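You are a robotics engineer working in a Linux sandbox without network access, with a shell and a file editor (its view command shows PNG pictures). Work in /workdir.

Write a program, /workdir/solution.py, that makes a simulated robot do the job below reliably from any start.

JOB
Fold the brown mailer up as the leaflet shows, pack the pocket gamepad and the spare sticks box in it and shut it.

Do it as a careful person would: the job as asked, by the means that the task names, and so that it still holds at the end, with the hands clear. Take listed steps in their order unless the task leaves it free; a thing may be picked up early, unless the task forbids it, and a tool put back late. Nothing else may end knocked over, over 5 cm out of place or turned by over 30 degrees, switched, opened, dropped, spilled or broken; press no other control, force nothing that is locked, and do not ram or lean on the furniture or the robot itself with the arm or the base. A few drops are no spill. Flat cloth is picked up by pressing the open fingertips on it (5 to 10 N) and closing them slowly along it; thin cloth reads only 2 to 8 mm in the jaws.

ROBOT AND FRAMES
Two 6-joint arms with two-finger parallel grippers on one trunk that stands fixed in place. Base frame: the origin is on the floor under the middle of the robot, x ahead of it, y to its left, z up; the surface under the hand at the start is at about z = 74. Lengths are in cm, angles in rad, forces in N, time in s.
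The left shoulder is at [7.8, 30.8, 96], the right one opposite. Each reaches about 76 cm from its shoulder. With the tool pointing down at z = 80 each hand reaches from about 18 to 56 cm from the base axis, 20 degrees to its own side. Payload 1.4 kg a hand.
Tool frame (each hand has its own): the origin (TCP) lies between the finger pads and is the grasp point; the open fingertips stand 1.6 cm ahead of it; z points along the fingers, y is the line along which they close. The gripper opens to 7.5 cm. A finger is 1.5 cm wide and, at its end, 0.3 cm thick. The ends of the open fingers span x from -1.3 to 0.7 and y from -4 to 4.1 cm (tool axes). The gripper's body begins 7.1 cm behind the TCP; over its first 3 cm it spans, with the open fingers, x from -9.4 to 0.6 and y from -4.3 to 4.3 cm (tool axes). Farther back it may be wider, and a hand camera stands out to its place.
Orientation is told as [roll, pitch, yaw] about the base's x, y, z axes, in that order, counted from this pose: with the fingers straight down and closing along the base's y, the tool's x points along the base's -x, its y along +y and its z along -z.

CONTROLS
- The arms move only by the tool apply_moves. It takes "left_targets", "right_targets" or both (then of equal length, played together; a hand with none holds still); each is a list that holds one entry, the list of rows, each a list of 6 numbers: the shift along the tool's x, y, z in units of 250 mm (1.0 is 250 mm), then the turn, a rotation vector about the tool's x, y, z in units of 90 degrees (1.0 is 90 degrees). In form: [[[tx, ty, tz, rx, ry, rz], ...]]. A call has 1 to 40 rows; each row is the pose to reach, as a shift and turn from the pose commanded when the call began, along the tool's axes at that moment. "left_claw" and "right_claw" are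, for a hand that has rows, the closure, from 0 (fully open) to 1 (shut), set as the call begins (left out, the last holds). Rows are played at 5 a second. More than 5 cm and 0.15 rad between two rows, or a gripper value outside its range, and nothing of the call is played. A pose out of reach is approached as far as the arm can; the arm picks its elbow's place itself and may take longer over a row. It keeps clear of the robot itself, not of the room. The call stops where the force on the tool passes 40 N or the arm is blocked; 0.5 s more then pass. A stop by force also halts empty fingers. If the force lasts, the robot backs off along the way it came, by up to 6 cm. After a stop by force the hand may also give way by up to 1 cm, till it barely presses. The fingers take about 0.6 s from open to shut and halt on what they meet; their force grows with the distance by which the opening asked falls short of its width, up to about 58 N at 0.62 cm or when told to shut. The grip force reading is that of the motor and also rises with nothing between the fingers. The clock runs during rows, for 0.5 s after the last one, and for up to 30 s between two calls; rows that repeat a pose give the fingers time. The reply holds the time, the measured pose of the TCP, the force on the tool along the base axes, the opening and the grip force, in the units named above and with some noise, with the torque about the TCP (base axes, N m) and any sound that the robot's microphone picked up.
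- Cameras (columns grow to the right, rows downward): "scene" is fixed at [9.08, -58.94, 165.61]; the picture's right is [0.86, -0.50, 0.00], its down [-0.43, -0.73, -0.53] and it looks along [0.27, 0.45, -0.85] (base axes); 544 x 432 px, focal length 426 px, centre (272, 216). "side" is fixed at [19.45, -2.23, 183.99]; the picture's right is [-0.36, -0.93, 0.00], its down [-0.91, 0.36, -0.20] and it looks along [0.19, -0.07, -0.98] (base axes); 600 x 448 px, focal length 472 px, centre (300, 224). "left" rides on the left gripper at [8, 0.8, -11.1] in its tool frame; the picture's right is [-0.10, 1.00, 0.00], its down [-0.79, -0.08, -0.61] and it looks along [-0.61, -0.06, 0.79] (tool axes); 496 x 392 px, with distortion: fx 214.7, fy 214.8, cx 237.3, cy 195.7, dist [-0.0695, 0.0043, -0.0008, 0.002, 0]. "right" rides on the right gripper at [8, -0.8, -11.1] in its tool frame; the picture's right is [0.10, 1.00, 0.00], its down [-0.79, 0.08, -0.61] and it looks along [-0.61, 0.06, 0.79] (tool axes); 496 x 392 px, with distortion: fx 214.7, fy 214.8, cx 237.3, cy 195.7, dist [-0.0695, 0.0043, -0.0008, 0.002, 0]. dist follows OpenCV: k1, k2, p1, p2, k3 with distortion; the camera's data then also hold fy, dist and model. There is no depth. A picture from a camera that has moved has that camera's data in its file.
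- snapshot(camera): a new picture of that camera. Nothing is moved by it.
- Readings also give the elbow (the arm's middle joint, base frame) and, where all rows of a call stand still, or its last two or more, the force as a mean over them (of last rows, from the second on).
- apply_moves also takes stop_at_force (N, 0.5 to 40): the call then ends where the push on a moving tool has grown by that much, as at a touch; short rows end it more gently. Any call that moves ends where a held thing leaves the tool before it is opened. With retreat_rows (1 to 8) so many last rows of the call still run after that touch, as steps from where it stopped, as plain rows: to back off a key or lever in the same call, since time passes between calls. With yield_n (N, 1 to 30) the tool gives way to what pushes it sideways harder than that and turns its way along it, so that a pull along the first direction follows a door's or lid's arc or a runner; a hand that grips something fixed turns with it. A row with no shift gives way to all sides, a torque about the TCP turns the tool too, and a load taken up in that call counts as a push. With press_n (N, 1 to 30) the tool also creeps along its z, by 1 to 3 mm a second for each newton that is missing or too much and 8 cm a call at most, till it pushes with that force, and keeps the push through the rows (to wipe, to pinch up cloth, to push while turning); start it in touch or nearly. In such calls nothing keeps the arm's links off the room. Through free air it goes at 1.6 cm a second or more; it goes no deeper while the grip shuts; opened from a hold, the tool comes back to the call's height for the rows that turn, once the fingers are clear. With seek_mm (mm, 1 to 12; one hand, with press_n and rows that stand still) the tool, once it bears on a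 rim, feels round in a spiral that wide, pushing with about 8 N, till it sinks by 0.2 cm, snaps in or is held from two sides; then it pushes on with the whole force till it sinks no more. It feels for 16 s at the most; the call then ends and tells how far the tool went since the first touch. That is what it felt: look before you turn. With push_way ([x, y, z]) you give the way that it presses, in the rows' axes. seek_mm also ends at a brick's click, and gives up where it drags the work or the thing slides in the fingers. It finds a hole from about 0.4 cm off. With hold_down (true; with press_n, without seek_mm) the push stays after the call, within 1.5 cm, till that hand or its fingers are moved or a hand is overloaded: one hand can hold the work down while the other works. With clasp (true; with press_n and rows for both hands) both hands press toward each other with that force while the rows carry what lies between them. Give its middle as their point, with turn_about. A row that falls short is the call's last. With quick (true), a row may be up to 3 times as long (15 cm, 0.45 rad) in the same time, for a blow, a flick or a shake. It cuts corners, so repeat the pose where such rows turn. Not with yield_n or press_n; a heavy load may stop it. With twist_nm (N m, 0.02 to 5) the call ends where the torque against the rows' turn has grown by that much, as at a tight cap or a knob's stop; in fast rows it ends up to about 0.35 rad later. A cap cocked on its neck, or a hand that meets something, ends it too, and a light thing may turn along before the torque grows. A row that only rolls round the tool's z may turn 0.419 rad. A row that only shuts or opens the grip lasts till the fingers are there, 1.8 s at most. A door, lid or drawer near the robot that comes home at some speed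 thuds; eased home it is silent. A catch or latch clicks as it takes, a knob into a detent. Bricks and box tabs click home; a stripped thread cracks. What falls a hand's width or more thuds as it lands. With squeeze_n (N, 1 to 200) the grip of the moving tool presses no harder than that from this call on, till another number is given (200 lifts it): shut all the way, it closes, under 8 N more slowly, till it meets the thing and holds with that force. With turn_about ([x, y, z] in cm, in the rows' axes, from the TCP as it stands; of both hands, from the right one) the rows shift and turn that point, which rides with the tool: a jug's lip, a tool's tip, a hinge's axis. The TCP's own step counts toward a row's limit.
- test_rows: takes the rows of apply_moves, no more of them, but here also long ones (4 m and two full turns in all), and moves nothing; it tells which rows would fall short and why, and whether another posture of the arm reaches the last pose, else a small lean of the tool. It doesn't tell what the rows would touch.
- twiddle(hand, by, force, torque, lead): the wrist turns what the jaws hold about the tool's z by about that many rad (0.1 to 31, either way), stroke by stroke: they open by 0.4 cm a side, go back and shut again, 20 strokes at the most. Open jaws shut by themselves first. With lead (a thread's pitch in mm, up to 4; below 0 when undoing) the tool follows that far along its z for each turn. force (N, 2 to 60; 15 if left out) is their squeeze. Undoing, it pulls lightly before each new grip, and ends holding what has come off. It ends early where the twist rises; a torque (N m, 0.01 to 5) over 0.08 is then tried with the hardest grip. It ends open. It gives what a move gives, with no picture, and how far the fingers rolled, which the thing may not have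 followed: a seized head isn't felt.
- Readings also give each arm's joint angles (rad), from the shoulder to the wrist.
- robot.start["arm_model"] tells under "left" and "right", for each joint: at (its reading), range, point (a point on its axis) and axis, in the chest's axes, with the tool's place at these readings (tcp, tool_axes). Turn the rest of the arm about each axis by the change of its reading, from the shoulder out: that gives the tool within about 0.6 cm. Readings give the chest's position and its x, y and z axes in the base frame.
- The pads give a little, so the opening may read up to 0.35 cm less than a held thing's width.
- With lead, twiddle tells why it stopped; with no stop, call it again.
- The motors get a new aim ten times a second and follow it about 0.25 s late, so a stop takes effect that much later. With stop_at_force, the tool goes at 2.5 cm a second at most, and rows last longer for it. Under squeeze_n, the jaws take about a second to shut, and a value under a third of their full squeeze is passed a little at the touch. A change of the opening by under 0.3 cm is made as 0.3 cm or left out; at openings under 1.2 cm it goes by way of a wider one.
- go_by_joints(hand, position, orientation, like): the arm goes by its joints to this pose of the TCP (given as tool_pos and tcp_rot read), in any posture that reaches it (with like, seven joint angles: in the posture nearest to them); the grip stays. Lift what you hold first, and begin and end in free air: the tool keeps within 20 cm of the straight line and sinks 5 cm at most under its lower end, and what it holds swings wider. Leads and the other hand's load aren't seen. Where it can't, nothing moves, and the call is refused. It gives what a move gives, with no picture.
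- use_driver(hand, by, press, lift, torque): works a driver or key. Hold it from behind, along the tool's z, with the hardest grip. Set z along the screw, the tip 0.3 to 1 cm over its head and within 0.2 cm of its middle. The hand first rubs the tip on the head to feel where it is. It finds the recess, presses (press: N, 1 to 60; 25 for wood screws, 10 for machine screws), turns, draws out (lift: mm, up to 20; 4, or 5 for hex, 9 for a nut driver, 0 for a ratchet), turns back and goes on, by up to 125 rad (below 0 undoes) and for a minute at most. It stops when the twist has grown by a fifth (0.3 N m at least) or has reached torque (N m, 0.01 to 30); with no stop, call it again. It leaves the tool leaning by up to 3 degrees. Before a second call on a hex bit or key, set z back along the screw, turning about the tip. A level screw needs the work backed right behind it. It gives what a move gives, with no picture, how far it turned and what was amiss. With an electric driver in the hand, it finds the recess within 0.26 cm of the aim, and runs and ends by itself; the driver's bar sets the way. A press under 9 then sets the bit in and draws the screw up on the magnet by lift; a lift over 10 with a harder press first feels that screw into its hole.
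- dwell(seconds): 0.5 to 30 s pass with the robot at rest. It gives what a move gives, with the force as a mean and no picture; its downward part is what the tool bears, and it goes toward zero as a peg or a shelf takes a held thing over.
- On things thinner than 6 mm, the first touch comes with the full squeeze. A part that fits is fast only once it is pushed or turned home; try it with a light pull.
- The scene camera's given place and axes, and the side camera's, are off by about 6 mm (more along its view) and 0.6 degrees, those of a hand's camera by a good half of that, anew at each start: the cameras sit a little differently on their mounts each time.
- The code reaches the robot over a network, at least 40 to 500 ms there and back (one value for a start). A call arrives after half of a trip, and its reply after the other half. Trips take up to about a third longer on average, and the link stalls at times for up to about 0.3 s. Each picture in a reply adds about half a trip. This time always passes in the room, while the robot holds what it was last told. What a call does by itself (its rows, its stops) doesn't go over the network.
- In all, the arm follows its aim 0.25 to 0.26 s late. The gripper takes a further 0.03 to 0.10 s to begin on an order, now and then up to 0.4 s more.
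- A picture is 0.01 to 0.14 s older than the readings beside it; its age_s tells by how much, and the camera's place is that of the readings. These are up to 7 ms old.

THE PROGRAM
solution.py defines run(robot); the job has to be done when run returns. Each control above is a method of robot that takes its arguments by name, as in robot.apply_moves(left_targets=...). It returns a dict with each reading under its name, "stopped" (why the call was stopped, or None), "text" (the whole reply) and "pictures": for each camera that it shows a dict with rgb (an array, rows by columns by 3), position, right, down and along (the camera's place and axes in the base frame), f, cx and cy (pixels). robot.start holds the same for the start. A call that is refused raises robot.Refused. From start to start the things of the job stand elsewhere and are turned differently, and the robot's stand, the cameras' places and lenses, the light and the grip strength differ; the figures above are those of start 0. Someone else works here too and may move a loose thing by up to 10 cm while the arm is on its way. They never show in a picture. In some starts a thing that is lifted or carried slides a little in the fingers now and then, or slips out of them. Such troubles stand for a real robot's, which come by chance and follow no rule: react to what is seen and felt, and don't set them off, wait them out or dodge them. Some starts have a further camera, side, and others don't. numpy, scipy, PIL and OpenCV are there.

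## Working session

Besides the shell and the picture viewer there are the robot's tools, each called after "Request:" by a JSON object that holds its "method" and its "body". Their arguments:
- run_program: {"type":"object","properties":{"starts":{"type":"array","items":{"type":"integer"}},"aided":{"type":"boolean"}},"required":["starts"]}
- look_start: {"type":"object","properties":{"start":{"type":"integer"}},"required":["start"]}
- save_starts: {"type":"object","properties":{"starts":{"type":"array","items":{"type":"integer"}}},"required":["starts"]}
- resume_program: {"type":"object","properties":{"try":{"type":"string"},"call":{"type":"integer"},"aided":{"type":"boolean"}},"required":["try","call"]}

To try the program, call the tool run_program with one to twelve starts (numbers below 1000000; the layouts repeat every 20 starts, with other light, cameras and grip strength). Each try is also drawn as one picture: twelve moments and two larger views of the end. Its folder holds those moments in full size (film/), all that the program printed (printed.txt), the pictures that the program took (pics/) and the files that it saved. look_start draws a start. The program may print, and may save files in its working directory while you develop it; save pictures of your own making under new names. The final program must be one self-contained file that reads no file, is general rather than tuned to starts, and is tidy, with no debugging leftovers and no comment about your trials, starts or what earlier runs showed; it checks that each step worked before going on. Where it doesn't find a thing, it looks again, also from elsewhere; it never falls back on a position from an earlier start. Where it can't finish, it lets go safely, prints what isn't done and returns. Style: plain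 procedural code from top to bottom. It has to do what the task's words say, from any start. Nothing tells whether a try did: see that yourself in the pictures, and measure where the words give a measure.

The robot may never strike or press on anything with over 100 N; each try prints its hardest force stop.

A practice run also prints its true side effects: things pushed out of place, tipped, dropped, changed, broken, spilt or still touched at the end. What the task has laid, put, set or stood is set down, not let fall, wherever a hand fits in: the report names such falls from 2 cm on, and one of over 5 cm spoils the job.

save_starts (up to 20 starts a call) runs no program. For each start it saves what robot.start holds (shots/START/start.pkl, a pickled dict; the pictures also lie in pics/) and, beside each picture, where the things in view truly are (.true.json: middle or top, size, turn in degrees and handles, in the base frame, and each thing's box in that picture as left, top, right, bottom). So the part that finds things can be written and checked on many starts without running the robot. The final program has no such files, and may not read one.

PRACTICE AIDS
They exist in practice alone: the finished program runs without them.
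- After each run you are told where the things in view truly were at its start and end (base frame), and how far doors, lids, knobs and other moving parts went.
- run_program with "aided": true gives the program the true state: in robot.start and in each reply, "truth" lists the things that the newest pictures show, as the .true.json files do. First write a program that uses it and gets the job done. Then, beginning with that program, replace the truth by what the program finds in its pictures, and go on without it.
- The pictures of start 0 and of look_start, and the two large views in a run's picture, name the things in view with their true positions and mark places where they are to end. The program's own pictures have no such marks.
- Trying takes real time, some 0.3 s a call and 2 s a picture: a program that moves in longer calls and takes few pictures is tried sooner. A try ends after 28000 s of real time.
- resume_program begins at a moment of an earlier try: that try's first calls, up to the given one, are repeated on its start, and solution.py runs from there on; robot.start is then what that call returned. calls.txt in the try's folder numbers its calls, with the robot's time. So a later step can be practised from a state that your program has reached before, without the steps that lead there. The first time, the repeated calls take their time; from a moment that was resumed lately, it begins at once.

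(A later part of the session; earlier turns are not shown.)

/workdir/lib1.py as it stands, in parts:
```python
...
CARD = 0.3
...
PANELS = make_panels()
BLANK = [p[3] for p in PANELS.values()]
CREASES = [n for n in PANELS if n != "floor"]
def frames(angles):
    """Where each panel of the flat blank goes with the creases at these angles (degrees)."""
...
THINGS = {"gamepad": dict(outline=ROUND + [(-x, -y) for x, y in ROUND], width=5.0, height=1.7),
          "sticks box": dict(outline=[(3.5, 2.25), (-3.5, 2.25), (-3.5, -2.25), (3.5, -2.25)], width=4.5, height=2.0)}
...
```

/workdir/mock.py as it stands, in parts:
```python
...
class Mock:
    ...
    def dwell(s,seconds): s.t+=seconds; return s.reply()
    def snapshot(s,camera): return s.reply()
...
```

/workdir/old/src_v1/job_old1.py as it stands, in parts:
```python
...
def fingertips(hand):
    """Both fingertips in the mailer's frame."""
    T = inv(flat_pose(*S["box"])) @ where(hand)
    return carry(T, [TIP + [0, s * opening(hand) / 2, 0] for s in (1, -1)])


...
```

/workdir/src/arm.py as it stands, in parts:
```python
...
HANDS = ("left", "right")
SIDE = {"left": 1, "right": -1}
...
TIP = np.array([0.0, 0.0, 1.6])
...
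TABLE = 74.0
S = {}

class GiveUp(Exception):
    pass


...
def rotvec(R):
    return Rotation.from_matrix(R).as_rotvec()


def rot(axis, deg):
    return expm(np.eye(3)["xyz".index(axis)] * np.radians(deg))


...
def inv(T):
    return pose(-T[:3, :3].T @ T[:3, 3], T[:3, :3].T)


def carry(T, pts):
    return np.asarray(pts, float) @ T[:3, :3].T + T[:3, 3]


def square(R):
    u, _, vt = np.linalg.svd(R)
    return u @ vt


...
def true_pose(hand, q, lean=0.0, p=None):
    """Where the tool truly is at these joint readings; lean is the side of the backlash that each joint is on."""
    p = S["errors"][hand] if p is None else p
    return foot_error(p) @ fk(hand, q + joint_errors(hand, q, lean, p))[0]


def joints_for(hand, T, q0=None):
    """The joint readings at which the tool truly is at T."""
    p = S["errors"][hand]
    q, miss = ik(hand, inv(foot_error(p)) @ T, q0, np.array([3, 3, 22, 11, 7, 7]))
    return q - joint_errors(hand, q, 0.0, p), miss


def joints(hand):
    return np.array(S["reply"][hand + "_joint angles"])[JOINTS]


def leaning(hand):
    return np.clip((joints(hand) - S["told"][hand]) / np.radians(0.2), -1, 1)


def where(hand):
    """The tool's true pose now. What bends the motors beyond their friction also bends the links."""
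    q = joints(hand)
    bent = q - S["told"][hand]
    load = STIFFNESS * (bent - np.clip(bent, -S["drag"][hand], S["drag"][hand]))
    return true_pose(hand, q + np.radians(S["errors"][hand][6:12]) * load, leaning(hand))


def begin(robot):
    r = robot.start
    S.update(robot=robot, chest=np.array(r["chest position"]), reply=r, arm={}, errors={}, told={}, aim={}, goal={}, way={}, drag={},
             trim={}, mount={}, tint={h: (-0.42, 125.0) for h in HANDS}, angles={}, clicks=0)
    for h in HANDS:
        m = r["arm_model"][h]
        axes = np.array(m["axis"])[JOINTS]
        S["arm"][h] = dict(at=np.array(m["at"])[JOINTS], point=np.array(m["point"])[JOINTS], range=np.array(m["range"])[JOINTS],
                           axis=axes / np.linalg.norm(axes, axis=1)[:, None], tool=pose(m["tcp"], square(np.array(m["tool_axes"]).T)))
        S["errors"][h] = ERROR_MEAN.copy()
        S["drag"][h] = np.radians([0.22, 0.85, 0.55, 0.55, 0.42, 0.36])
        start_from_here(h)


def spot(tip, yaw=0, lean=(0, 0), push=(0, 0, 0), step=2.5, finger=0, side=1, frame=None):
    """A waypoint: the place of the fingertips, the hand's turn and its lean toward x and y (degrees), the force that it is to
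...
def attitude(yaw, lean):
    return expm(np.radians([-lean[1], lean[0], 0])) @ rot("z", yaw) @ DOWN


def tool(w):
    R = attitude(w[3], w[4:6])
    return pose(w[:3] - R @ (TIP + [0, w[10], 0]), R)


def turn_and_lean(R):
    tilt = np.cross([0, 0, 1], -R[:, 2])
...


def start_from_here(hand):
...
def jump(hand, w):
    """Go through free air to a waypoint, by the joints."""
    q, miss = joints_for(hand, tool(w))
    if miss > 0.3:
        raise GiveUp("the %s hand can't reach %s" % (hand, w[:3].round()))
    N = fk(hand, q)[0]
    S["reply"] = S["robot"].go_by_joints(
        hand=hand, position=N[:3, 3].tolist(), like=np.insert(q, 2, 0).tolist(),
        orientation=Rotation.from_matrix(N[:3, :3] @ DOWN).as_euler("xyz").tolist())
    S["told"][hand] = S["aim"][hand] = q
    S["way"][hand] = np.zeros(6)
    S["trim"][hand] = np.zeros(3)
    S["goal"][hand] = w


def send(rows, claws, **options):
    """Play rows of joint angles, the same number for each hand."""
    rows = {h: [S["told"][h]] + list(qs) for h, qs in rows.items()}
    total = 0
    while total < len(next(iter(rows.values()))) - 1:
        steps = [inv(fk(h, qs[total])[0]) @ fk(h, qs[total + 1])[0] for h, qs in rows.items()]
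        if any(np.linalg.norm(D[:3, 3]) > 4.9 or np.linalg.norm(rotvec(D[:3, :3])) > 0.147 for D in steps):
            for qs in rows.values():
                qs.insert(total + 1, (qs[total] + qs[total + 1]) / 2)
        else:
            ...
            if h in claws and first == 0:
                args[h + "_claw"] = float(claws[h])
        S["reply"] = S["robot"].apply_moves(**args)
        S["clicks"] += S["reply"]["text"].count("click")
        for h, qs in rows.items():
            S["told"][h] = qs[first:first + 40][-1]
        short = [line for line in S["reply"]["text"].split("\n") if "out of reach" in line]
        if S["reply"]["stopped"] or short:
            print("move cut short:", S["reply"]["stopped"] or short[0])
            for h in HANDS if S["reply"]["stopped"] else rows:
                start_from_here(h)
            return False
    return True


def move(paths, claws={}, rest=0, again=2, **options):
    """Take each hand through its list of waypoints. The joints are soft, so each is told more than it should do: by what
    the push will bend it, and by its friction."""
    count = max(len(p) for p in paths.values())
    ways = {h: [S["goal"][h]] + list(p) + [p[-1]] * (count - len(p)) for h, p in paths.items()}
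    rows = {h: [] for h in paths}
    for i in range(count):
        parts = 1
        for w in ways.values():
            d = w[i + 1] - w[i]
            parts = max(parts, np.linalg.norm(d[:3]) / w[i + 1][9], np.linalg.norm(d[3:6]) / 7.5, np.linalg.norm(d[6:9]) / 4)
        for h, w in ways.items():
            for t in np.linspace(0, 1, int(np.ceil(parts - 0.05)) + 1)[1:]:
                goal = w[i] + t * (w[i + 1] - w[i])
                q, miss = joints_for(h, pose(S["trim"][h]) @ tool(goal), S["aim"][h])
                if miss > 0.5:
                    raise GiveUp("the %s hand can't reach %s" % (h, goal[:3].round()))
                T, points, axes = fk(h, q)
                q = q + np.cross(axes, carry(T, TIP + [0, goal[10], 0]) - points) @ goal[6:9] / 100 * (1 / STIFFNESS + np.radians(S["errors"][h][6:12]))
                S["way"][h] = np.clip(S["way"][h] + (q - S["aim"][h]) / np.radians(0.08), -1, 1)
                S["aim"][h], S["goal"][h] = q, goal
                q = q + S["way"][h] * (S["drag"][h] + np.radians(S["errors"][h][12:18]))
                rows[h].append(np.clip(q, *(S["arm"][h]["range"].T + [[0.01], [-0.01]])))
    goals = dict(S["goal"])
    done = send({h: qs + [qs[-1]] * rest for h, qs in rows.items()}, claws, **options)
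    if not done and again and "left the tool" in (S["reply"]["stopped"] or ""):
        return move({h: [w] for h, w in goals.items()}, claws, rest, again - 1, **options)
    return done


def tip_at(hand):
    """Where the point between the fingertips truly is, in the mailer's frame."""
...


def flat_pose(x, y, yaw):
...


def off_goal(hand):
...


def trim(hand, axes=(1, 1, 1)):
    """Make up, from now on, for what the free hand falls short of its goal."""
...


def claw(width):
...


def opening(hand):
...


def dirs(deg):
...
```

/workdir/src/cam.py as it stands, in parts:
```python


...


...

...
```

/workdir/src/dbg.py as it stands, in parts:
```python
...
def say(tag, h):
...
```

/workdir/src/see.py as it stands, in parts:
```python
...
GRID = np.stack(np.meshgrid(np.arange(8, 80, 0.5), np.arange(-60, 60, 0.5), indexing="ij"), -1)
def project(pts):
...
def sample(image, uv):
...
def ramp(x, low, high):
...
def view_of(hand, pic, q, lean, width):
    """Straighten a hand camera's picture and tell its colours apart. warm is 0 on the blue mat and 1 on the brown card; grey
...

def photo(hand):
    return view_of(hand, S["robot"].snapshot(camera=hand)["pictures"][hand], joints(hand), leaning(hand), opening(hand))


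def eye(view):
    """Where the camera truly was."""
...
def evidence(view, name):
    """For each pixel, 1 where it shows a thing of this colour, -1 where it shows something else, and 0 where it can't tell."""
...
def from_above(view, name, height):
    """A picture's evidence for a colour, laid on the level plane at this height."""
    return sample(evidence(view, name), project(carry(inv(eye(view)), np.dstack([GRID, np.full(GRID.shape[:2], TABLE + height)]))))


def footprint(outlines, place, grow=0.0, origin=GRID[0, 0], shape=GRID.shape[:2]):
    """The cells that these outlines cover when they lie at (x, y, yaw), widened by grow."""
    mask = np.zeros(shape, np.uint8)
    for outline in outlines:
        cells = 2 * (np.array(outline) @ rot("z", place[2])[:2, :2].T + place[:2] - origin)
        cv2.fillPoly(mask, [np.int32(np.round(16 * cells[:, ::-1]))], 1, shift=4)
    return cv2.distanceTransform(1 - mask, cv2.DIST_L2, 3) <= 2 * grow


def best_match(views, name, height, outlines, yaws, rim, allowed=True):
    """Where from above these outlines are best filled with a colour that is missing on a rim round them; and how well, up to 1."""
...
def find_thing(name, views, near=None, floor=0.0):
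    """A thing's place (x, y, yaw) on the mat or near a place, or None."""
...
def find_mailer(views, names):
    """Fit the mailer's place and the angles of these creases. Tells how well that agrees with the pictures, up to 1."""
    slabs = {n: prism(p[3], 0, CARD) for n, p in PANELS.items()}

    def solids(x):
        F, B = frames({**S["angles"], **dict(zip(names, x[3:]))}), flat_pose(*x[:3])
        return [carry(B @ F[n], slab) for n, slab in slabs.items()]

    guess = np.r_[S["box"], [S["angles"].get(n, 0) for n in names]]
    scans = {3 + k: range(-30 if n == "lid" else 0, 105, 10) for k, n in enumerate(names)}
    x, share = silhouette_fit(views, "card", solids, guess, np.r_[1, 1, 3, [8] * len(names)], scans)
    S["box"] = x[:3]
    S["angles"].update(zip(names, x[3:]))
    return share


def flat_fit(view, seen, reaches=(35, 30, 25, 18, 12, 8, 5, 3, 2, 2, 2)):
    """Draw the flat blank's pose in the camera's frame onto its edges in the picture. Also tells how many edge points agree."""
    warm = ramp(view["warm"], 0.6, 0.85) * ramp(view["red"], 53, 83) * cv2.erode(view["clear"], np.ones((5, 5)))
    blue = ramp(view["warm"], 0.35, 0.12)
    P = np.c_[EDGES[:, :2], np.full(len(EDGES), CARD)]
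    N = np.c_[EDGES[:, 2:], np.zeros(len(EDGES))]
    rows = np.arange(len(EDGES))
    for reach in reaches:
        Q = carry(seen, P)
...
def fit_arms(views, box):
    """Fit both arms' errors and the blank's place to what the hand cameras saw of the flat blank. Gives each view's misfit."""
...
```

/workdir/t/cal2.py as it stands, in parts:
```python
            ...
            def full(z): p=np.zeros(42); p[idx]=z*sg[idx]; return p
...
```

View /workdir/t/a.png

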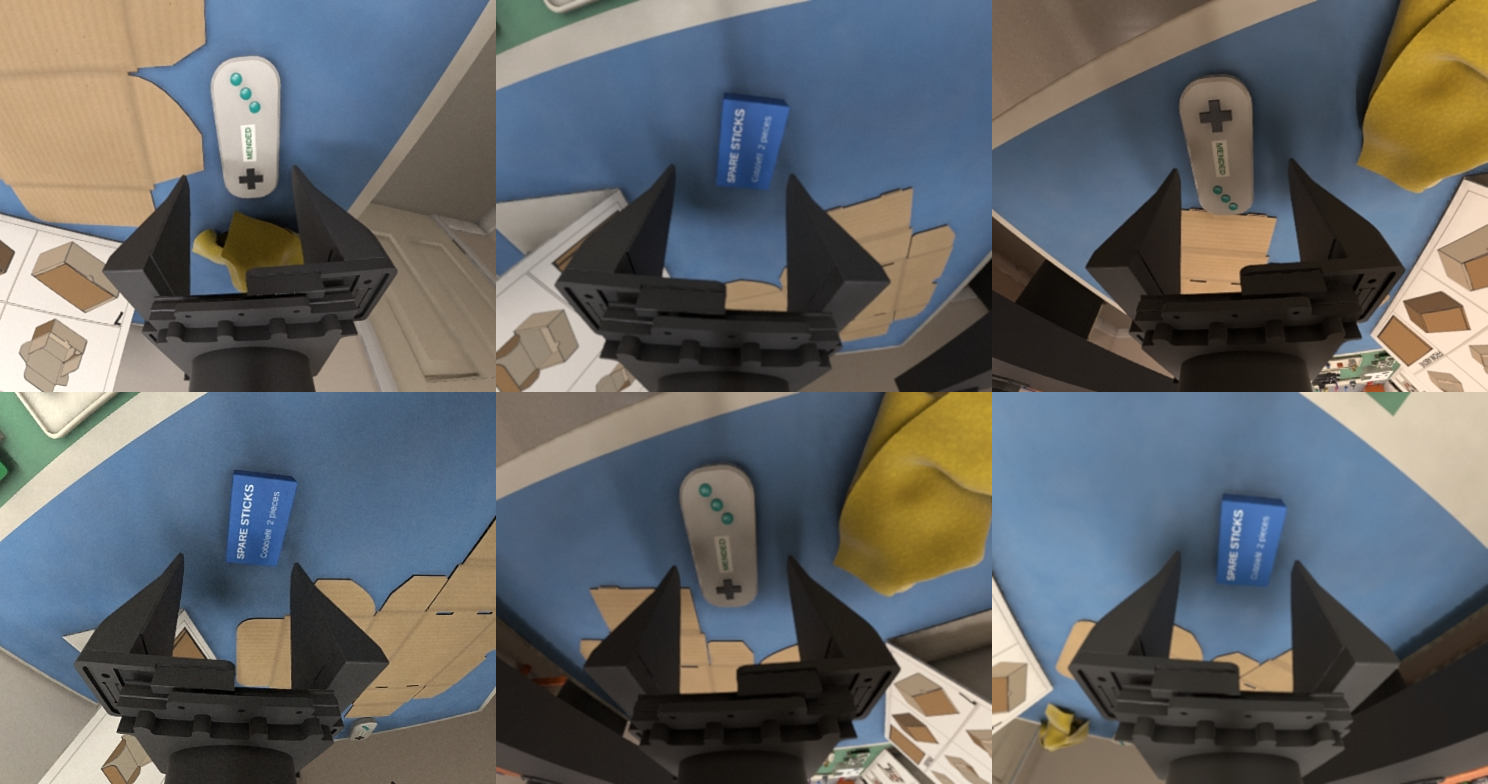

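```bash
cd /workdir; mkdir -p old/src_v2; cp src/*.py mock.py old/src_v2/; cd src; mkdir -p ../old/e; mv e[0-9]*.py base.py calib.py cam.py fit0.py job_old1.py job_v1.py ../old/e/; python3 - <<'E'
import re
a=open('arm.py').read()
a=a.replace('''class GiveUp(Exception):
    pass
''','''class Failed(Exception):
    """A step went wrong, and may be tried again."""


class GiveUp(Exception):
    """The job can't be finished."""
''')
a=a.replace('''raise GiveUp("the %s hand can't reach''','''raise Failed("the %s hand can't reach''')
a=a.replace('''trim={}, mount={}, tint={h: (-0.42, 125.0) for h in HANDS}, angles={}, clicks=0)''','''trim={}, mount={}, tint={h: (-0.42, 125.0) for h in HANDS}, angles=dict.fromkeys(CREASES, 0.0), box=np.array([34.0, 0, 0]),
             clicks=0, holder=None, held_by=None, taken=None)''')
a=a.replace('''            print("move cut short:", S["reply"]["stopped"] or short[0])
            for h in HANDS if S["reply"]["stopped"] else rows:
                start_from_here(h)
            return False
    return True
''','''            for h in HANDS if S["reply"]["stopped"] else rows:
                start_from_here(h)
            return S["reply"]["stopped"] or short[0]
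''')
a=a.replace('''"""Play rows of joint angles, the same number for each hand."""''','''"""Play rows of joint angles, the same number for each hand. Tells why, if they were cut short."""''')
a=a.replace('''    done = send({h: qs + [qs[-1]] * rest for h, qs in rows.items()}, claws, **options)
    if not done and again and "left the tool" in (S["reply"]["stopped"] or ""):
        return move({h: [w] for h, w in goals.items()}, claws, rest, again - 1, **options)
    return done
''','''    why = send({h: qs + [qs[-1]] * rest for h, qs in rows.items()}, claws, **options)
    if why and again and "left the tool" in why:
        move({h: [w] for h, w in goals.items()}, claws, rest, again - 1, **options)
    elif why:
        raise Failed(why)
''')
a=a.replace('''the push will bend it, and by its friction."""''','''the push will bend it, and by its friction. Card that slides off a finger stops a move, which then goes on again."""''')
open('arm.py','w').write(a)

s=open('see.py').read()
s=s.replace('''def photo(hand):
    return view_of(hand, S["robot"].snapshot(camera=hand)["pictures"][hand], joints(hand), leaning(hand), opening(hand))
''','''def photos(hands):
    """A picture from each of these hands, once they have come to rest."""
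    S["reply"] = S["robot"].dwell(seconds=0.5)
    return [view_of(h, S["robot"].snapshot(camera=h)["pictures"][h], joints(h), leaning(h), opening(h)) for h in hands]
''')
s=s.replace('''    """A picture's evidence for a colour, laid on the level plane at this height."""
    return sample(evidence(view, name), project(carry(inv(eye(view)), np.dstack([GRID, np.full(GRID.shape[:2], TABLE + height)]))))
''','''    """A picture's evidence for a colour, laid on the level plane at this height. What is seen at a slant counts less."""
    camera = eye(view)
    rays = np.dstack([GRID, np.full(GRID.shape[:2], TABLE + height)]) - camera[:3, 3]
    steep = np.float32(ramp(-rays[..., 2] / np.linalg.norm(rays, axis=-1), 0.3, 0.5))
    return steep * sample(evidence(view, name), project(rays @ camera[:3, :3]))
''')
s=s.replace('''    return cv2.distanceTransform(1 - mask, cv2.DIST_L2, 3) <= 2 * grow
''','''    return widened(mask > 0, grow)


def widened(cells, by):
    return cv2.distanceTransform(np.uint8(~cells), cv2.DIST_L2, 5) <= 2 * by
''')
s=s.replace('''        F, B = frames({**S["angles"], **dict(zip(names, x[3:]))}), flat_pose(*x[:3])
''','''        F, B = frames({**S["angles"], **dict(zip(names, np.maximum(x[3:], least)))}), flat_pose(*x[:3])
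''')
s=s.replace('''    guess = np.r_[S["box"], [S["angles"].get(n, 0) for n in names]]
    scans = {3 + k: range(-30 if n == "lid" else 0, 105, 10) for k, n in enumerate(names)}
''','''    least = [-40 if n == "lid" else 0 for n in names]
    guess = np.r_[S["box"], [S["angles"][n] for n in names]]
    scans = {3 + k: range(low, 105, 10) for k, low in enumerate(least)}
''')
s=s.replace('''    S["angles"].update(zip(names, x[3:]))
''','''    S["angles"].update(zip(names, np.maximum(x[3:], least)))
''')
s=s.replace('''def flat_fit(''','''def map_table(views):
    """Note where the mat is free or lies under the flat blank, and the part of the table where things are looked for."""
    mat = np.max([from_above(v, "mat", 0) for v in views], 0) > 0.5
    free = widened(~widened(~mat, 1), 1) | footprint(BLANK, S["box"], 1)
    labels = cv2.connectedComponents(np.uint8(free))[1]
    S["free"] = labels == np.bincount(labels[free]).argmax()
    S["table"] = ~widened(~widened(S["free"], 8), 7)


def flat_fit(''')
open('see.py','w').write(s)
E
cat > job.py <<'E'


def other(hand):
    return HANDS[hand == "left"]


def shifted(w, dz=0.0, push=None, step=None):
    """The same waypoint higher up, or with another push or pace."""
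    w = w + np.r_[0, 0, dz, np.zeros(8)]
    w[6:9] = w[6:9] if push is None else push
    w[9] = w[9] if step is None else step
    return w


def backed(w, distance):
    """The same waypoint, drawn back along the fingers."""
    w = shifted(w, 0, 0, 2.5)
    w[:3] -= distance * tool(w)[:3, 2]
    return w


def aside(hand, tip, yaw, lean):
    """A waypoint in the free air on a hand's side of the mailer."""
    return spot(tip, yaw, lean, step=4, side=SIDE[hand], frame=np.clip(S["box"], [34, -8, -10], [40, 8, 10]))


def beside(hand, like=None):
    """The place high beside the mailer where a hand waits, looks and turns, with the hand turned as in the waypoint like."""
    w = aside(hand, (-2, 23, 15), 0, (-8, 17))
    if like is not None:
        w[3:6] = like[3], *(0.5 * (like[4:6] + w[4:6]))
    return w


def travel(goals, claws={}):
    """Take free hands to waypoints. A hand that has far to turn does so beside the mailer."""
    paths = {}
    for h, w in goals.items():
        now = S["goal"][h]
        paths[h] = [beside(h, now), beside(h), beside(h, w), w] if abs(now[3] - w[3]) > 35 else [w]
        paths[h] = [shifted(p, 0, 0, 4) for p in paths[h]]
        S["trim"][h] = np.zeros(3)
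    move(paths, claws)


def press_on(spots, claws={}, height=5.0):
    """Come down on the card from above and then push as the waypoints say."""
    move({h: [shifted(w, height, 0, 4), shifted(w, 0.9, 0, 2.5)] for h, w in spots.items()}, claws)
    for h in spots:
        trim(h)
    move({h: [shifted(w, -0.45, 0, 0.35), w] for h, w in spots.items()})


def settled(hand):
    """The hand's goal, moved to where its fingers stand, so that they drag nothing along as the push ends."""
    return S["goal"][hand] + np.r_[0.8 * off_goal(hand)[:2], np.zeros(9)]


def lift_off(hands, height=5.0):
    move({h: [shifted(settled(h), 0, 0), shifted(settled(h), height, 0, 2.5)] for h in hands})


def let_go(hand, back=5.0, width=7.5):
    """Stop pushing, open the fingers and draw them back along their length."""
    w = settled(hand)
    if np.any(w[6:9]):
        move({hand: [shifted(w, 0, (0, 0, -2))]}, {hand: claw(opening(hand) + 0.35)})
    move({hand: [shifted(w, 0, 0)] * 2}, {hand: claw(width)}, squeeze_n=200)
    move({hand: [backed(w, back)]})
    S["trim"][hand] = np.zeros(3)


def calibrate():
    """Find the flat blank, and learn from pictures of it in many postures where the hands and their cameras truly are."""
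    for lookout in ((30, 17, 21), (36, 23, 21), (29, 13, 17), (33, 19, 19)):
        for h in sorted(HANDS, key=lambda h: SIDE[h] * S["goal"][h][1]):
            jump(h, spot(lookout, side=SIDE[h], frame=(0, 0, 0)))
        views = [dict(v, weight=0.5) for v in photos(HANDS)]
        S["box"], score = best_match(views, "card", CARD, BLANK, range(-76, 77, 4), 3)
        if score < 0.4:
            continue
        frame = np.clip(S["box"], [30, -5, -8], [34, 5, 8])
        for h in HANDS:
            jump(other(h), spot((0, 30, 17), side=-SIDE[h], frame=frame))
            for posture in [((2, 6, 12), 0, (0, 0)), ((-3, 2, 8), -50, (-16, -18)), ((0, 6, 8), -80, (-4, 25)), ((10, 3, 7), -25, (-20, 30)),
                            ((3, 12, 7), -27, (25, 15)), ((-2, 12, 6), 20, (-10, 28)), ((2, 0, 9), 70, (0, 5))]:
                jump(h, spot(*posture, side=SIDE[h], frame=frame))
                views.append(dict(photos([h])[0], weight=1.0))
        for h in HANDS[::-1]:
            jump(h, beside(h))
        views += [dict(v, weight=0.5) for v in photos(HANDS)]
        for v in views:
            v["seen"], v["count"] = flat_fit(v, inv(eye(v)) @ flat_pose(*S["box"]))
        good = [v for v in views if v["count"] > 80]
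        if all(sum(v["hand"] == h for v in good) >= 7 for h in HANDS) and fit_arms(good, S["box"]).max() < 2.5:
            S["views"] = views
            return map_table(views)
    raise GiveUp("the flat mailer wasn't found")


def look(creases=()):
    """Find the mailer's place and the angles of these creases with the free hands' cameras; from elsewhere too, if need be."""
    hands = [h for h in HANDS if h != S["holder"]]
    creases = sorted({*creases, *(["lid"] if S["angles"]["outerL"] > 70 else ["back", "front"])})
    S["views"] = []
    for lookout in (((-2, 23, 15), 0, (-8, 17)), ((4, 25, 17), -30, (0, 15))):
        travel({h: aside(h, *lookout) for h in hands})
        S["views"] += photos(hands)
        if find_mailer(S["views"], creases) > 0.8:
            return
        creases = CREASES
    raise GiveUp("the mailer can't be made out")


def locate(name):
    """Where a thing lies on the table. If the last pictures don't show it, the hands look round."""
    place = find_thing(name, S["views"])
    for lookout in (((10, 26, 15), 0, (-8, 0)), ((8, 30, 12), -30, (0, -5)), ((-2, 32, 17), 0, (0, 0))):
        if place is None:
            travel({h: aside(h, *lookout) for h in HANDS})
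            S["views"] = photos(HANDS)
            place = find_thing(name, S["views"])
    if place is None:
        raise GiveUp("the %s wasn't found" % name)
    return place


def over(hand, place, z, push=0.0, step=2.5):
    """A waypoint over a thing at (x, y, yaw), the way round that the arm reaches better."""
    def cost(yaw):
        goal = tool(spot((0, 0, 3), frame=(*place[:2], yaw)))
        q, miss = joints_for(hand, goal)
        return miss + 4 * np.linalg.norm(rotvec((inv(goal) @ true_pose(hand, q))[:3, :3])) + abs(yaw + 30 * SIDE[hand]) / 300

    return spot((0, 0, z), push=(0, 0, -push), step=step, frame=(*place[:2], min(place[2] % 180 - [0, 180], key=cost)))


def holds(hand, name):
    return abs(opening(hand) - THINGS[name]["width"]) < 0.45


def take(name):
    """Pick a thing up by its long sides, once a close look shows that it lies where the hand has gone. Tells the hand."""
    place = locate(name)
    hand = HANDS[int(place[1] < S["box"][1])]
    travel({other(hand): beside(other(hand))})
    way = [aside(hand, (4, 28, 11), SIDE[hand] * yaw, (0, 0)) for yaw in (S["goal"][hand][3], over(hand, place, 0)[3])]
    move({hand: way + [over(hand, place, 8, step=4)]}, {hand: 0}, squeeze_n=200)
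    for _ in range(4):
        move({hand: [over(hand, place, 4.5)]})
        aimed, place = place, find_thing(name, photos([hand]), place)
        if place is None:
            raise Failed("the %s has gone" % name)
        if np.linalg.norm((place - aimed)[:2]) < 1.5 and abs(over(hand, place, 0)[3] - S["goal"][hand][3]) < 12:
            break
    trim(hand)
    move({hand: [over(hand, place, 3), over(hand, place, 1.5, step=1.0), over(hand, place, 0.45, step=0.5)]})
    if off_goal(hand)[2] > 0.8:
        raise Failed("a finger came down on the %s" % name)
    move({hand: [over(hand, place, 0.45)] * 4}, {hand: 1}, squeeze_n=15)
    if not holds(hand, name):
        raise Failed("the %s isn't in the hand" % name)
    S["taken"] = hand, name, place
    move({hand: [over(hand, place, 2.0, step=1.0)]}, again=0)
    return hand


def set_down(hand, w):
    """Lower the held thing till the fingertips are at the waypoint, and let it go if it has got there."""
    name = S["taken"][1]
    move({hand: [shifted(w, 1.5, 0, 2.0)]}, again=0)
    trim(hand, (1, 1, 0))
    move({hand: [shifted(w, 0, 0, 0.6), shifted(w, 0, (0, 0, -2))]}, again=0)
    if off_goal(hand)[2] > 1.2 or not holds(hand, name):
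        raise Failed("the %s didn't get to its place" % name)
    S["taken"] = None
    move({hand: [shifted(w, 0, 0)] * 2}, {hand: claw(THINGS[name]["width"] + 0.8)}, squeeze_n=200)
    move({hand: [backed(shifted(w, 0, 0, 1.0), 2.5), backed(w, 9)]})


def park(name, busy):
    """Move a thing to the nearest free place where it is out of the way."""
    places = {n: locate(n) for n in THINGS}
    shapes = {n: footprint([THINGS[n]["outline"]], places[n], 2) for n in THINGS}
    room = (S["free"] | shapes[name]) & ~busy & ~shapes[[n for n in THINGS if n != name][0]]
    side = np.sign(places[name][1] - S["box"][1])
    reach = np.linalg.norm(GRID - (6, 30 * side), axis=-1)
    found = []
    for turn in (0, -30, 30, -60, 60, 90):
        kernel = footprint([THINGS[name]["outline"]], np.array([0, 0, places[name][2] + turn]), 1.5, np.full(2, -9), (37, 37))
        fits = (cv2.erode(np.uint8(room), np.uint8(kernel)) > 0) & (reach > 24) & (reach < 49) & (side * (GRID[..., 1] - S["box"][1]) > 0)
        found += [(np.linalg.norm(p - places[name][:2]) + abs(turn) / 15, *p, places[name][2] + turn) for p in GRID[fits]]
    if not found:
        raise GiveUp("there is no room to move the %s out of the way" % name)
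    hand = take(name)
    set_down(hand, over(hand, np.array(min(found)[1:]), 0.45))


def put_in(name, floor):
    """Set a thing down in the middle of the mailer, lengthwise, at this height."""
    hand = take(name)
    at = lambda z: spot((0.3, 0, z), -90, (-4, 0), side=SIDE[hand])
    way = [aside(hand, (4, 28, 9), SIDE[hand] * S["goal"][hand][3], (0, 0)), aside(hand, (-2, 25, 9), -90, (-4, 0))]
    move({hand: [shifted(S["goal"][hand], 6, 0, 2.5)] + [shifted(w, step=3) for w in way] + [at(8.8)]}, again=0)
    trim(hand)
    set_down(hand, at(floor + 0.6))


def packed(name, floor):
    """Whether the last pictures show a thing in the mailer."""
    place = find_thing(name, S["views"], S["box"], floor)
    return place is not None and np.all(abs(carry(inv(flat_pose(*S["box"])), (*place[:2], 0))[:2]) < (4, 7))


def slide(target, force=7.0):
    """Press a finger on each side of the mailer and draw it to (x, y, yaw)."""
    def on(hand, frame, push=(0, 0, 0)):
        w = spot((2.0, 12.5, 0.3), step=1.5, side=SIDE[hand], frame=frame)
        w[3:9] = np.r_[-60 * SIDE[hand], 0, 8 * SIDE[hand], push]
        return w

    def tips():
        return np.array([carry(where(h), TIP)[:2] for h in HANDS])

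    travel({h: shifted(on(h, S["box"]), 7) for h in HANDS}, {h: 1 for h in HANDS})
    press_on({h: on(h, S["box"], (0, 0, -force)) for h in HANDS})
    first, start = tips(), S["box"]
    for _ in range(3):
        now = S["box"]
        paths = {h: [] for h in HANDS}
        for h in HANDS:
            for t in (0, 0.25, 0.5, 0.75, 1):
                way = on(h, now + (t + 0.1) * (target - now))[:2] - on(h, now + t * (target - now))[:2]
                paths[h].append(on(h, now + t * (target - now), np.r_[0.42 * force * way / max(np.linalg.norm(way), 0.05), -force]))
        move(paths, rest=1)
        turn = np.degrees(np.angle(complex(*(tips()[0] - tips()[1])) / complex(*(first[0] - first[1]))))
        S["box"] = np.r_[tips().mean(0) + rot("z", turn)[:2, :2] @ (start[:2] - first.mean(0)), start[2] + turn]
        if np.all(np.abs(S["box"] - target) < [0.6, 1.0, 2.0]):
            break
    move({h: [on(h, S["box"], (0, 0, -force))] for h in HANDS})
    lift_off(HANDS)


def crack(hand, edge, out, top):
    """Stand one finger on the card and catch a flap's edge with the other, then tip the hand by top degrees, and the flap
    with it. edge is a place on the flap's edge, and out is 1 or -1 as that edge looks along x."""
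    foot = np.array(edge) - (7.05 * out, 0)

    def astride(tilt, width=7.45, inward=0.0, share=1.0):
        c, s = dirs(tilt)
        part = (1 - share) * width
        return spot((foot[0] + part * c * out, foot[1], 0.22 - part * s), -90, (out * tilt, 0), (-inward * out, 0, -21),
                    finger=out * (part - width / 2), side=SIDE[hand])

    def tips():
        T = inv(flat_pose(*S["box"])) @ where(hand)
        return sorted(carry(T, [TIP + [0, s * opening(hand) / 2, 0] for s in (1, -1)]) * [1, SIDE[hand], 1], key=lambda p: p[0] * out)

    tilt = 1.6
    travel({hand: shifted(astride(tilt, share=0.85), 7)}, {hand: 0})
    press_on({hand: astride(tilt, share=0.85)})
    for _ in range(3):
        inner, outer = tips()
        high = outer[2] - inner[2] + 0.26
        if abs(high) < 0.06:
            break
        tilt += 10 * high
        move({hand: [astride(tilt, share=0.85)]})
    move({hand: [astride(tilt, 7.1, 1.5, 0.85)]}, {hand: 1}, rest=3, squeeze_n=8)
    width = opening(hand)
    if width > 6.2:
        foot[0] = tips()[0][0] - S["trim"][hand][0]
        angles = np.r_[-1:3, 3.5, 5, 7, 9:top + 1:3]
        move({hand: [astride(tilt + 1.5, width, 2, 0.7)] * 2 + [astride(tilt, width, 6, 0.9)] + [astride(-a, width, 6) for a in angles]},
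             {hand: 1}, squeeze_n=10)
    let_go(hand)


def behind_flap(angle, length, depth, along=0.0, torque=0.0):
    """For a fingertip that pushes a flap up from behind, depth below its edge: its way out from the crease and its height,
    and the same two parts of its push. along is the push toward the crease that keeps the edge on the finger."""
    c, s = dirs(angle)
    if angle <= 90:
        out, up = length * c + 0.45, length * s + 0.15 - depth
    else:
        out, up = (length - depth) * c + 0.35 * s, (length - depth) * s + 0.15 - 0.15 * c
    across = torque / (length - depth * (angle > 70))
    return out, max(up, 0.35), -along * c - across * s, -along * s + across * c


def raise_back(hand, top, seconds):
    """Get a finger behind a wing of the lid and swing the back wall up to this angle, while the other hand holds the floor down."""
    def at(angle, along=0.0, torque=0.0, clear=0.0, step=2.5):
        out, up, push_out, push_up = behind_flap(angle, 16.4, 1.9, along, torque)
        far = np.clip(S["box"][0] + out - 42, 0, 12) * np.clip((angle - 15) / 25, 0, 1)
        return spot((5.66 + out + clear, 9.75, up), np.interp(angle, [10, 100, 170], [80, 65, 50]),
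                    (np.interp(angle, [10, 100], [3, 8]) - 1.6 * far, 3), (push_out, 0, push_up), step, side=SIDE[hand])

    def pushing(angle, torque=20, step=2.5):
        return at(angle, np.interp(angle, [20, 45, 60, 90], [3.5, 2.2, 1.5, 0]), torque, step=step)

    holder, start, rest = other(hand), S["angles"]["back"] - 0.5, 0.6 * top - 12
    hold = (spot((-1, 8.8, 0.3), -94, (-6, 40), (0, 0, -14), side=SIDE[holder]) if top < 120 else
            spot((0, 18, 0.3), -90, (0, 38), (0, 0, -18), side=SIDE[holder]))
    travel({holder: shifted(hold, 9), hand: spot((4, 20, 17), 75, side=SIDE[hand])}, {holder: 1, hand: 1})
    press_on({holder: hold})
    move({hand: [shifted(at(start, clear=1.3), 7), shifted(at(start, clear=1.3), 2.5)]})
    trim(hand)
    move({hand: [at(start, clear=1.3, step=1.0), at(start, step=0.6)]})
    move({hand: [pushing(start, 0), pushing(start + 5, step=0.6), pushing(start + 12, step=1.2)]})
    move({hand: [pushing(a) for a in np.linspace(start + 12, top, int((top - start) / 9))[1:]]})
    S["reply"] = S["robot"].dwell(seconds=seconds)
    easing = [at(a, 0, 20 * (a - rest) / (top - rest)) for a in np.linspace(top, rest, 8)[1:]]
    move({hand: easing + [at(rest, clear=1.0), shifted(at(rest, clear=1.0), 5)]})
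    lift_off([holder])


def raise_front(hand):
    """Get a finger behind the front wall and bend it far over, while the other hand holds the floor down."""
    def at(angle, along=0.0, torque=0.0, clear=0.0, step=2.0):
        out, up, push_out, push_up = behind_flap(angle, 6.3, 1.8, along, torque)
        return spot((-5.66 - out - clear - 0.2, 3, up), 80, (0, 10), (-push_out, 0, push_up), step, side=SIDE[hand])

    holder, start = other(hand), S["angles"]["front"] - 1
    clear = {holder: spot((0, 16, 10), -90, (0, 30), side=SIDE[holder]), hand: spot((-5, 16, 12), 75, side=SIDE[hand])}
    travel(clear, {holder: 1, hand: 1})
    press_on({holder: spot((2.5, 5, 0.3), -90, (-3, 38), (0, 0, -18), side=SIDE[holder])})
    move({hand: [shifted(at(start, clear=1.0), 6), shifted(at(start, clear=1.0), 1.5)]})
    trim(hand)
    move({hand: [at(start, clear=1.0, step=0.7), at(start, step=0.5)]})
    course = [(22, 4.5, 6, 0.5), (35, 4, 13, 0.7), (50, 2.5, 19, 0.8), *[(a, 0, 19, 1.2) for a in (70, 90, 110, 125)], (142, 0, 24, 1.2)]
    move({hand: [at(start, 4.5 * (start < 45))] + [at(a, along, torque, step=step) for a, along, torque, step in course if a > start]})
    move({hand: [at(150, 0, 46, step=1.2)]}, rest=15)
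    move({hand: [at(145, 0, 22), at(125, 0, 11), at(105, 0, 4), at(88), at(80, clear=1.0), shifted(at(80, clear=1.0), 6)]})
    lift_off([holder], 9)
    travel(clear)


def on_lid(hand, lift=0.0, force=0.0, x=5.5):
    return spot((x, 7.8 + lift, 11.5 + 1.5 * lift), -90, (-1, 55 + 5 * lift), (0, 0, -force), 1.0, side=SIDE[hand])


def release():
    """The hand that holds the mailer lets go."""
    hand, S["holder"] = S["holder"], None
    if hand and S["held_by"] == "lid":
        let_go(hand, 10)
    elif hand:
        w = shifted(settled(hand), 0, 0)
        move({hand: [w, backed(shifted(w, 0.7), 6)]})
    if hand:
        travel({hand: beside(hand, S["goal"][hand])})


def hold(hand, part):
    """Keep the mailer in place with this hand: by the edge of its upright lid, or by pressing a side wall's ridge down level."""
    if (S["holder"], S["held_by"]) == (hand, part):
        return
    if S["holder"]:
        release()
        look()
    if part == "lid":
        travel({hand: backed(on_lid(hand, x=7), 10)}, {hand: 0})
        trim(hand)
        move({hand: [shifted(on_lid(hand, x=7), step=2.5)]})
        move({hand: [on_lid(hand, x=6.0)]}, {hand: claw(2.5)})
        move({hand: [on_lid(hand)]}, {hand: 1}, rest=3, squeeze_n=200)
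        if opening(hand) < 0.08:
            raise Failed("the lid isn't in the hand")
        move({hand: [on_lid(hand, force=5)]})
        S["angles"]["back"] = 90
    else:
        travel({hand: spot((-2.8, 12, 10), -90, (-4, 54), side=SIDE[hand])}, {hand: 1})
        press_on({hand: spot((-2.8, 9.05, 7.05), -90, (-4, 54), (0, 0, -15), side=SIDE[hand])}, height=1.5)
    S.update(holder=hand, held_by=part)
    look()


def fold_ear(hand, end):
    """Swing the ear of the back wall (end 1) or of the front wall (end -1) far in, so that it comes to rest about square."""
    def at(angle, torque=0.0, clear=0.0):
        c, s = dirs(angle)
        off = clear + np.interp(angle, [0, 30], [1.0 + 0.3 * end, 0.65])
        lean = [np.interp(angle, [0, 90, 150], v) for v in (([-8, -18, -33], [32, 34, 33]) if end > 0 else ([-8, 0, 5], [25, 25, 24]))]
        return spot((end * (5.95 - 4.1 * s + off * c), 9.5 + 4.1 * c + off * s, 2.4), 72, lean,
                    np.array([-end * c, -s, 0]) * torque / 4.5, 2.0, side=SIDE[hand])

    start = at(-8 + 8 * end, clear=1.2)
    travel({hand: start + np.r_[rot("z", S["box"][2]) @ (0, 4 * SIDE[hand], 3), np.zeros(8)]}, {hand: 1})
    move({hand: [start]})
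    trim(hand)
    move({hand: [at(0), at(20, 4)] + [at(a, 4.5) for a in (40, 60, 80, 100, 118, 135)] + [at(152, 5)]}, rest=15)
    move({hand: [at(135, 3.5), at(115, 2), at(95, 0.5), at(80, clear=0.5), at(75, clear=2.0), spot((-2, 19, 7), 72, (-5, 25), side=SIDE[hand])]})


def fold_ears(hand):
    hold(other(hand), "lid")
    for wall, end in (("back", 1), ("front", -1)):
        if S["angles"][wall + hand[0].upper()] < 70:
            fold_ear(hand, end)


def right_front(hand):
    """Tip the front wall inward, so that it comes to rest as upright as it can."""
    at = lambda x, z, push=0, step=2.5: spot((x, 8, z), 0, (-15, 10), (push, 0, 0), step, side=SIDE[hand])
    travel({hand: at(-10.5, 10)}, {hand: 1})
    move({hand: [at(-10.5, 4.5), at(-6.6, 4.5, 1.5, 1.0)]}, rest=2)
    move({hand: [at(-10, 4.5), at(-10, 10), beside(hand)]})


def at_side(hand, y, z, lean, push=(0, 0), step=1.5, width=0.0):
    """A waypoint for the inner finger of a hand that works on its side wall."""
    return spot((-3.0, y, z), 0, (np.interp(y, [13, 18], [-16, -8]), lean), (0, *push), step, -width / 2, SIDE[hand])


def raise_side(hand):
    """The hand on the lid tips the mailer, so that this one gets under the side flap, raises it and bends it over."""
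    at = lambda *a, **k: at_side(hand, *a, **k)

    def raising(angle, width=0.0):
        c, s = dirs(angle)
        r = np.interp(angle, [0, 35, 90], [11.6, 10.0, 9.6])
        return at(9.82 + r * c, 0.3 + r * s, np.interp(angle, [10, 70], [48, 25]), (-0.8 * s, 0.8 * c), width=width)

    holder = other(hand)
    travel({hand: at(25, 8, 40)}, {hand: 1})
    move({hand: [at(25, 4, 48, step=2.5), at(25, 2, 48)], holder: [on_lid(holder), on_lid(holder, 1)]})
    trim(hand)
    move({hand: [at(24.5, 1.2, 48), at(21.6, 1.2, 48), raising(12)]})
    move({holder: [on_lid(holder), on_lid(holder, 0, 9)], hand: [raising(16), raising(22)]})
    move({hand: [raising(a) for a in (35, 50, 62, 72)]})
    move({hand: [raising(74, 2.6)]}, {hand: claw(2.6)})
    move({hand: [raising(76, 5.2)]}, {hand: claw(5.2)})
    trim(hand, (1, 0, 1))
    move({hand: [raising(85, 5.2), at(8.7, 9.6, 25, (-2.4, -1), 1.2, 5.2), at(7.0, 8.9, 25, (-1.7, -2), 1.0, 5.2),
                 at(6.0, 7.5, 25, (-0.5, -3), 1.0, 5.2)]})


def gather_side(hand):
    """Catch a side flap that has sprung open again."""
    at = lambda *a: at_side(hand, *a, width=5.2)
    travel({hand: at(14.5, 10, 45)}, {hand: claw(5.2)})
    trim(hand)
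    move({hand: [at(13.5, 7.6, 45), at(9, 8.1, 42, (-1, 0)), at(6.6, 8.0, 35, (-2, 0), 1.0), at(6.0, 7.5, 25, (-1, -3), 1.0)]})


def latch_side(hand):
    """Roll the inner wall down, pinch it over the ears and draw it down till its tabs click into the floor. The inner finger
    pushes close to the ridge, since the tabs only reach the slots if the ridge's outer crease is bent right over."""
    at = lambda *a: at_side(hand, *a)
    S["clicks"] = 0
    move({hand: [at(6.9, 6.9, 25, (0, -3), 0.6, 3.9)]}, {hand: claw(3.9)})
    move({hand: [at(7.8, 6.7, 25, (0, -4), 0.6, 2.7)]}, {hand: claw(2.7)})
    move({hand: [at(7.7, 5.5, 22, (0, -6), 0.4, 2.7), at(7.6, 4.3, 12, (0, -4), 0.6, 2.7), at(7.6, 2.8, 0, (0, -2), 0.6, 2.7)]})
    move({hand: [at(9.45, 2.8, 0)]}, {hand: 1}, rest=4, squeeze_n=200)
    for squeeze, push in ((8, 8), (8, 12), (12, 16)):
        move({hand: [at(9.45, 2.8, 0, (0, -push))]}, {hand: 1}, rest=2, squeeze_n=squeeze)
        if S["clicks"] or tip_at(hand)[2] < 1.2:
            break
    let_go(hand, 7, 3.0)


def fold_side(hand):
    hold(other(hand), "lid")
    if S["angles"]["outer" + hand[0].upper()] > 25:
        gather_side(hand)
    else:
        if S["angles"]["outer" + other(hand)[0].upper()] < 25:
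            right_front(hand)
        raise_side(hand)
    latch_side(hand)


def on_flap(hand, lid, crease, turn, reach, lean, push=(0, 0, 0), step=2.0):
    """A waypoint for holding one of the lid's flaps, in the lid's own axes: crease is a point of the flap's crease, turn the
    flap's rotation about it, and reach the way from there to the fingertips. lid is the lid's angle."""
    R = rot("y", -lid)
    yaw, lean = turn_and_lean(R @ turn @ attitude(-90, (0, lean)))
    return spot([5.66, 0, 6.44] + R @ (crease + turn @ reach), yaw, lean, R @ push, step, side=SIDE[hand])


def fold_wing(hand):
    """Take a wing by its faces and turn it about its crease. Then, with one finger behind the lid, the other presses it nearly
    flat: it springs back to about square."""
    held = lambda angle: on_flap(hand, -6, (0, 8.67, 6.6), rot("z", angle), (0, 2.9, 0), 55)
    at = lambda x, y: on_flap(hand, -4, (x, y, 6.6), np.eye(3), (0, 0, 0), 60, step=1.2)
    hold(other(hand), "ridge")
    if S["angles"]["wing" + hand[0].upper()] < 35:
        travel({hand: backed(held(0), 6)}, {hand: claw(5)})
        trim(hand)
        move({hand: [held(0)]})
        move({hand: [held(0)] * 3}, {hand: 1}, squeeze_n=200)
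        move({hand: [held(a) for a in np.linspace(0, 126, 13)[1:]]}, rest=2)
        move({hand: [held(a) for a in (114, 102, 90, 78)]})
        let_go(hand, 6, 2.5)
        move({hand: [backed(held(a), 7) for a in (50, 25)]})
    travel({hand: backed(at(-1.3, 11.5), 3)}, {hand: claw(5)})
    move({hand: [at(-1.3, 11.5)]})
    trim(hand)
    move({hand: [at(-1.3, 7.2)]})
    move({hand: [at(-1.6, 6.0)]}, {hand: claw(3.5)})
    move({hand: [at(-0.45, 4.8)]}, {hand: claw(1.2)}, rest=8)
    move({hand: [at(-1.3, 7.2)]}, {hand: claw(4.4)})
    move({hand: [at(-1.3, 11), backed(at(-1.3, 11), 4)]})


def fold_tuck(hand):
    """Take the tuck by its faces and bend it over; the lid leans back with that."""
    at = lambda lid, angle, push=0: on_flap(hand, lid, (0, 1.5, 11), rot("y", -angle), (0, 0, 2.3), 22, (push, 0, -push))
    hold(other(hand), "ridge")
    travel({hand: spot((7.6, 13, 20.3), -90, (-4, 22), side=SIDE[hand])}, {hand: 0})
    trim(hand)
    move({hand: [shifted(at(-11, 15), 0.7), at(-11, 15)]})
    move({hand: [at(-11, 15, 0.5)] * 3}, {hand: 1}, squeeze_n=200)
    move({hand: [at(-16, 29, 1.3), at(-21, 43, 2), at(-26, 58, 2.3)]})
    move({hand: [at(-31, 74, 2.3), at(-35, 90, 2.5), at(-39, 103, 2.5), at(-43, 115, 2.5)]}, rest=2)
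    move({hand: [at(-37, 98, 1.5), at(-31, 81, 0.7), at(-25, 64)]})
    let_go(hand, 6, 3.5)
    move({hand: [spot((4, 14, 22), -90, (-15, 10), side=SIDE[hand])]})


def shut_lid(hand):
    """Take the lid and the tuck between the fingers like a roof, squeeze it till the tuck will pass the front wall, and turn
    it about the lid's crease. The finger on the lid then presses it home."""
    def at(lid, tuck, lean, width, inward=0.0, step=1.2):
        tip = rot("y", -lid) @ ([0, 0, 11] + rot("y", -tuck) @ [0.15, 0, 3.6])
        way = tip / np.linalg.norm(tip)
        return spot([5.66, 3.5, 6.44] + tip + rot("y", lean) @ [width / 2, 0, 0], -90, (lean, 0),
                    -inward * way + 0.8 * (lid > -10) * rot("y", -90) @ way, step, side=SIDE[hand])

    def on_top(lid, lean, width, force):
        tip = rot("y", -lid) @ [0.15, 0, 7.5]
        return spot([5.66, 3.5, 6.44] + tip - rot("y", lean) @ [width / 2, 0, 0], -90, (lean, 0),
                    rot("y", -lid) @ [-force, 0, 0], 1.2, side=SIDE[hand])

    hold(other(hand), "ridge")
    travel({hand: spot((5, 14, 22), -90, (-15, 10), side=SIDE[hand])}, {hand: claw(4.8)})
    move({hand: [shifted(at(-19, 60, -18, 4.8, step=3), 2)]})
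    trim(hand)
    move({hand: [at(-19, 60, -18, 4.8), at(-6, 74, -5, 4.8, 1.0), at(8, 88, 6, 4.8, 2.2)]})
    move({hand: [at(17, 101, 9, 4.8, 3.2), at(24, 107, 9, 4.8, 3.5)]})
    trim(hand)
    move({hand: [at(24, 112, 9, 4.0, 2.5)]}, {hand: claw(4.0)})
    release()
    for lid in (38, 50, 60, 69):
        trim(hand)
        move({hand: [at(lid, 112, 33 - lid, 4.0, 0.6)]})
    move({hand: [on_top(71, -12, 4.7, 2.5)]}, {hand: claw(4.7)})
    move({hand: [on_top(78, 3, 5.8, 3), on_top(91, 12, 5.8, 5), on_top(92, 12, 5.8, 9)]}, {hand: claw(5.8)}, rest=8)
    lift_off([hand])


def withdraw():
    """Put back what is being carried, let go of the card, and take the hands back beside the mailer, the holding one last."""
    hands = sorted(HANDS, key=lambda h: h == S["holder"])
    S["holder"] = None
    for h in hands:
        start_from_here(h)
        with contextlib.suppress(Failed, S["robot"].Refused):
            if S["taken"] and S["taken"][0] == h and holds(*S["taken"][:2]):
                down = over(h, S["taken"][2], 0.45)
                way = [aside(h, (x, 27, 9), SIDE[h] * w[3], (0, 0)) for x, w in ((-2, S["goal"][h]), (4, down))]
                move({h: [shifted(S["goal"][h], TABLE + 9 - S["goal"][h][2]), *way, shifted(down, 7)]}, again=0)
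                set_down(h, down)
        with contextlib.suppress(Failed, S["robot"].Refused):
            if np.linalg.norm((S["goal"][h] - beside(h))[:3]) > 3:
                let_go(h, 7, opening(h) + 1.5)
                travel({h: beside(h)})
        with contextlib.suppress(Failed, S["robot"].Refused):
            jump(h, beside(h))
    S["taken"] = None


def repeat(what, done, step, *args, rests={}):
    """Do a step and look at the outcome till done tells that it has worked. rests are the angles that it should leave."""
    for _ in range(6):
        if done():
            return
        try:
            step(*args)
            S["angles"].update(rests)
        except (Failed, S["robot"].Refused) as why:
            print("%s: %s; trying again" % (what, why))
            withdraw()
        look(rests)
    if not done():
        raise GiveUp("couldn't " + what)


def fold(what, rests, slack, step, *args):
    """Repeat a step till these creases are seen to rest no more than slack short of their angles."""
    repeat(what, lambda: all(S["angles"][n] > angle - slack for n, angle in rests.items()), step, *args, rests=rests)


def bring_to(target):
    repeat("slide the mailer within reach", lambda: np.all(abs(S["box"] - target) < [1.0, 1.5, 3.0]), slide, target)


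def choose_places():
    """Where the blank should lie while its lid is raised, where it is folded, and the part of the table that this needs."""
    y = np.clip(0.6 * GRID[S["table"]][:, 1].mean(), -5, 5)
    room = [x for x in np.arange(27, 31.1, 0.5) if S["table"][footprint([PANELS["tuck"][3]], np.array([x, y, 0]), 2)].all()]
    near, work = np.array([max(room, default=27), y, 0]), np.array([36.5, y, 0])
    busy = footprint([[(-14, -30), (8.5, -30), (8.5, 30), (-14, 30)], [(0, -17), (24, -17), (24, 17), (0, 17)]], work)
    for t in np.linspace(0, 1, 12):
        busy |= footprint(BLANK, S["box"] + t * (near - S["box"]), 1.0)
    return near, work, busy


def do_job():
    calibrate()
    near, work, busy = choose_places()
    for name, thing in THINGS.items():
        repeat("move the %s out of the way" % name, lambda: not busy[footprint([thing["outline"]], locate(name))].any(), park, name, busy)

    lead = HANDS[int(work[1] < 0)]
    bring_to(near)
    fold("lift the back wall", dict(back=9.5), 4, crack, lead, (11.62, 11.3), 1, 33)
    fold("raise the lid", dict(back=43), 12, raise_back, lead, 100, 1)
    bring_to(work)
    fold("lift the front wall", dict(front=14), 5, crack, lead, (-11.95, 5), -1, 42)
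    fold("fold the front wall up", dict(front=84), 8, raise_front, lead)
    fold("fold the back wall up", dict(back=80), 8, raise_back, lead, 147, 10)
    for hand, k in (("right", "R"), ("left", "L")):
        fold("fold the %s ears in" % hand, {"back" + k: 87, "front" + k: 87}, 17, fold_ears, hand)
    for hand, k in (("left", "L"), ("right", "R")):
        fold("latch the %s side wall" % hand, {"outer" + k: 90, "top" + k: 90, "inner" + k: 90}, 12, fold_side, hand)

    repeat("let go of the lid", lambda: not S["holder"], release)
    floor = CARD
    for name, thing in THINGS.items():
        repeat("pack the " + name, lambda: packed(name, floor), put_in, name, floor)
        floor += thing["height"]

    for hand, k in (("left", "L"), ("right", "R")):
        fold("fold the lid's %s wing" % hand, {"wing" + k: 92}, 14, fold_wing, hand)
    fold("fold the tuck", dict(tuck=59, lid=-17), 20, fold_tuck, "right")
    fold("shut the lid", dict(lid=91, tuck=90), 6, shut_lid, "right")


def run(robot):
    begin(robot)
    try:
        do_job()
        print("The mailer is folded, packed and shut.")
    except (GiveUp, Failed, robot.Refused) as why:
        withdraw()
        print("The job isn't done:", why)
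E
sed -i '1s/^/import contextlib\n/' arm.py; head -5 arm.py
```

```text
import contextlib
import numpy as np
import cv2
from scipy.spatial.transform import Rotation
```

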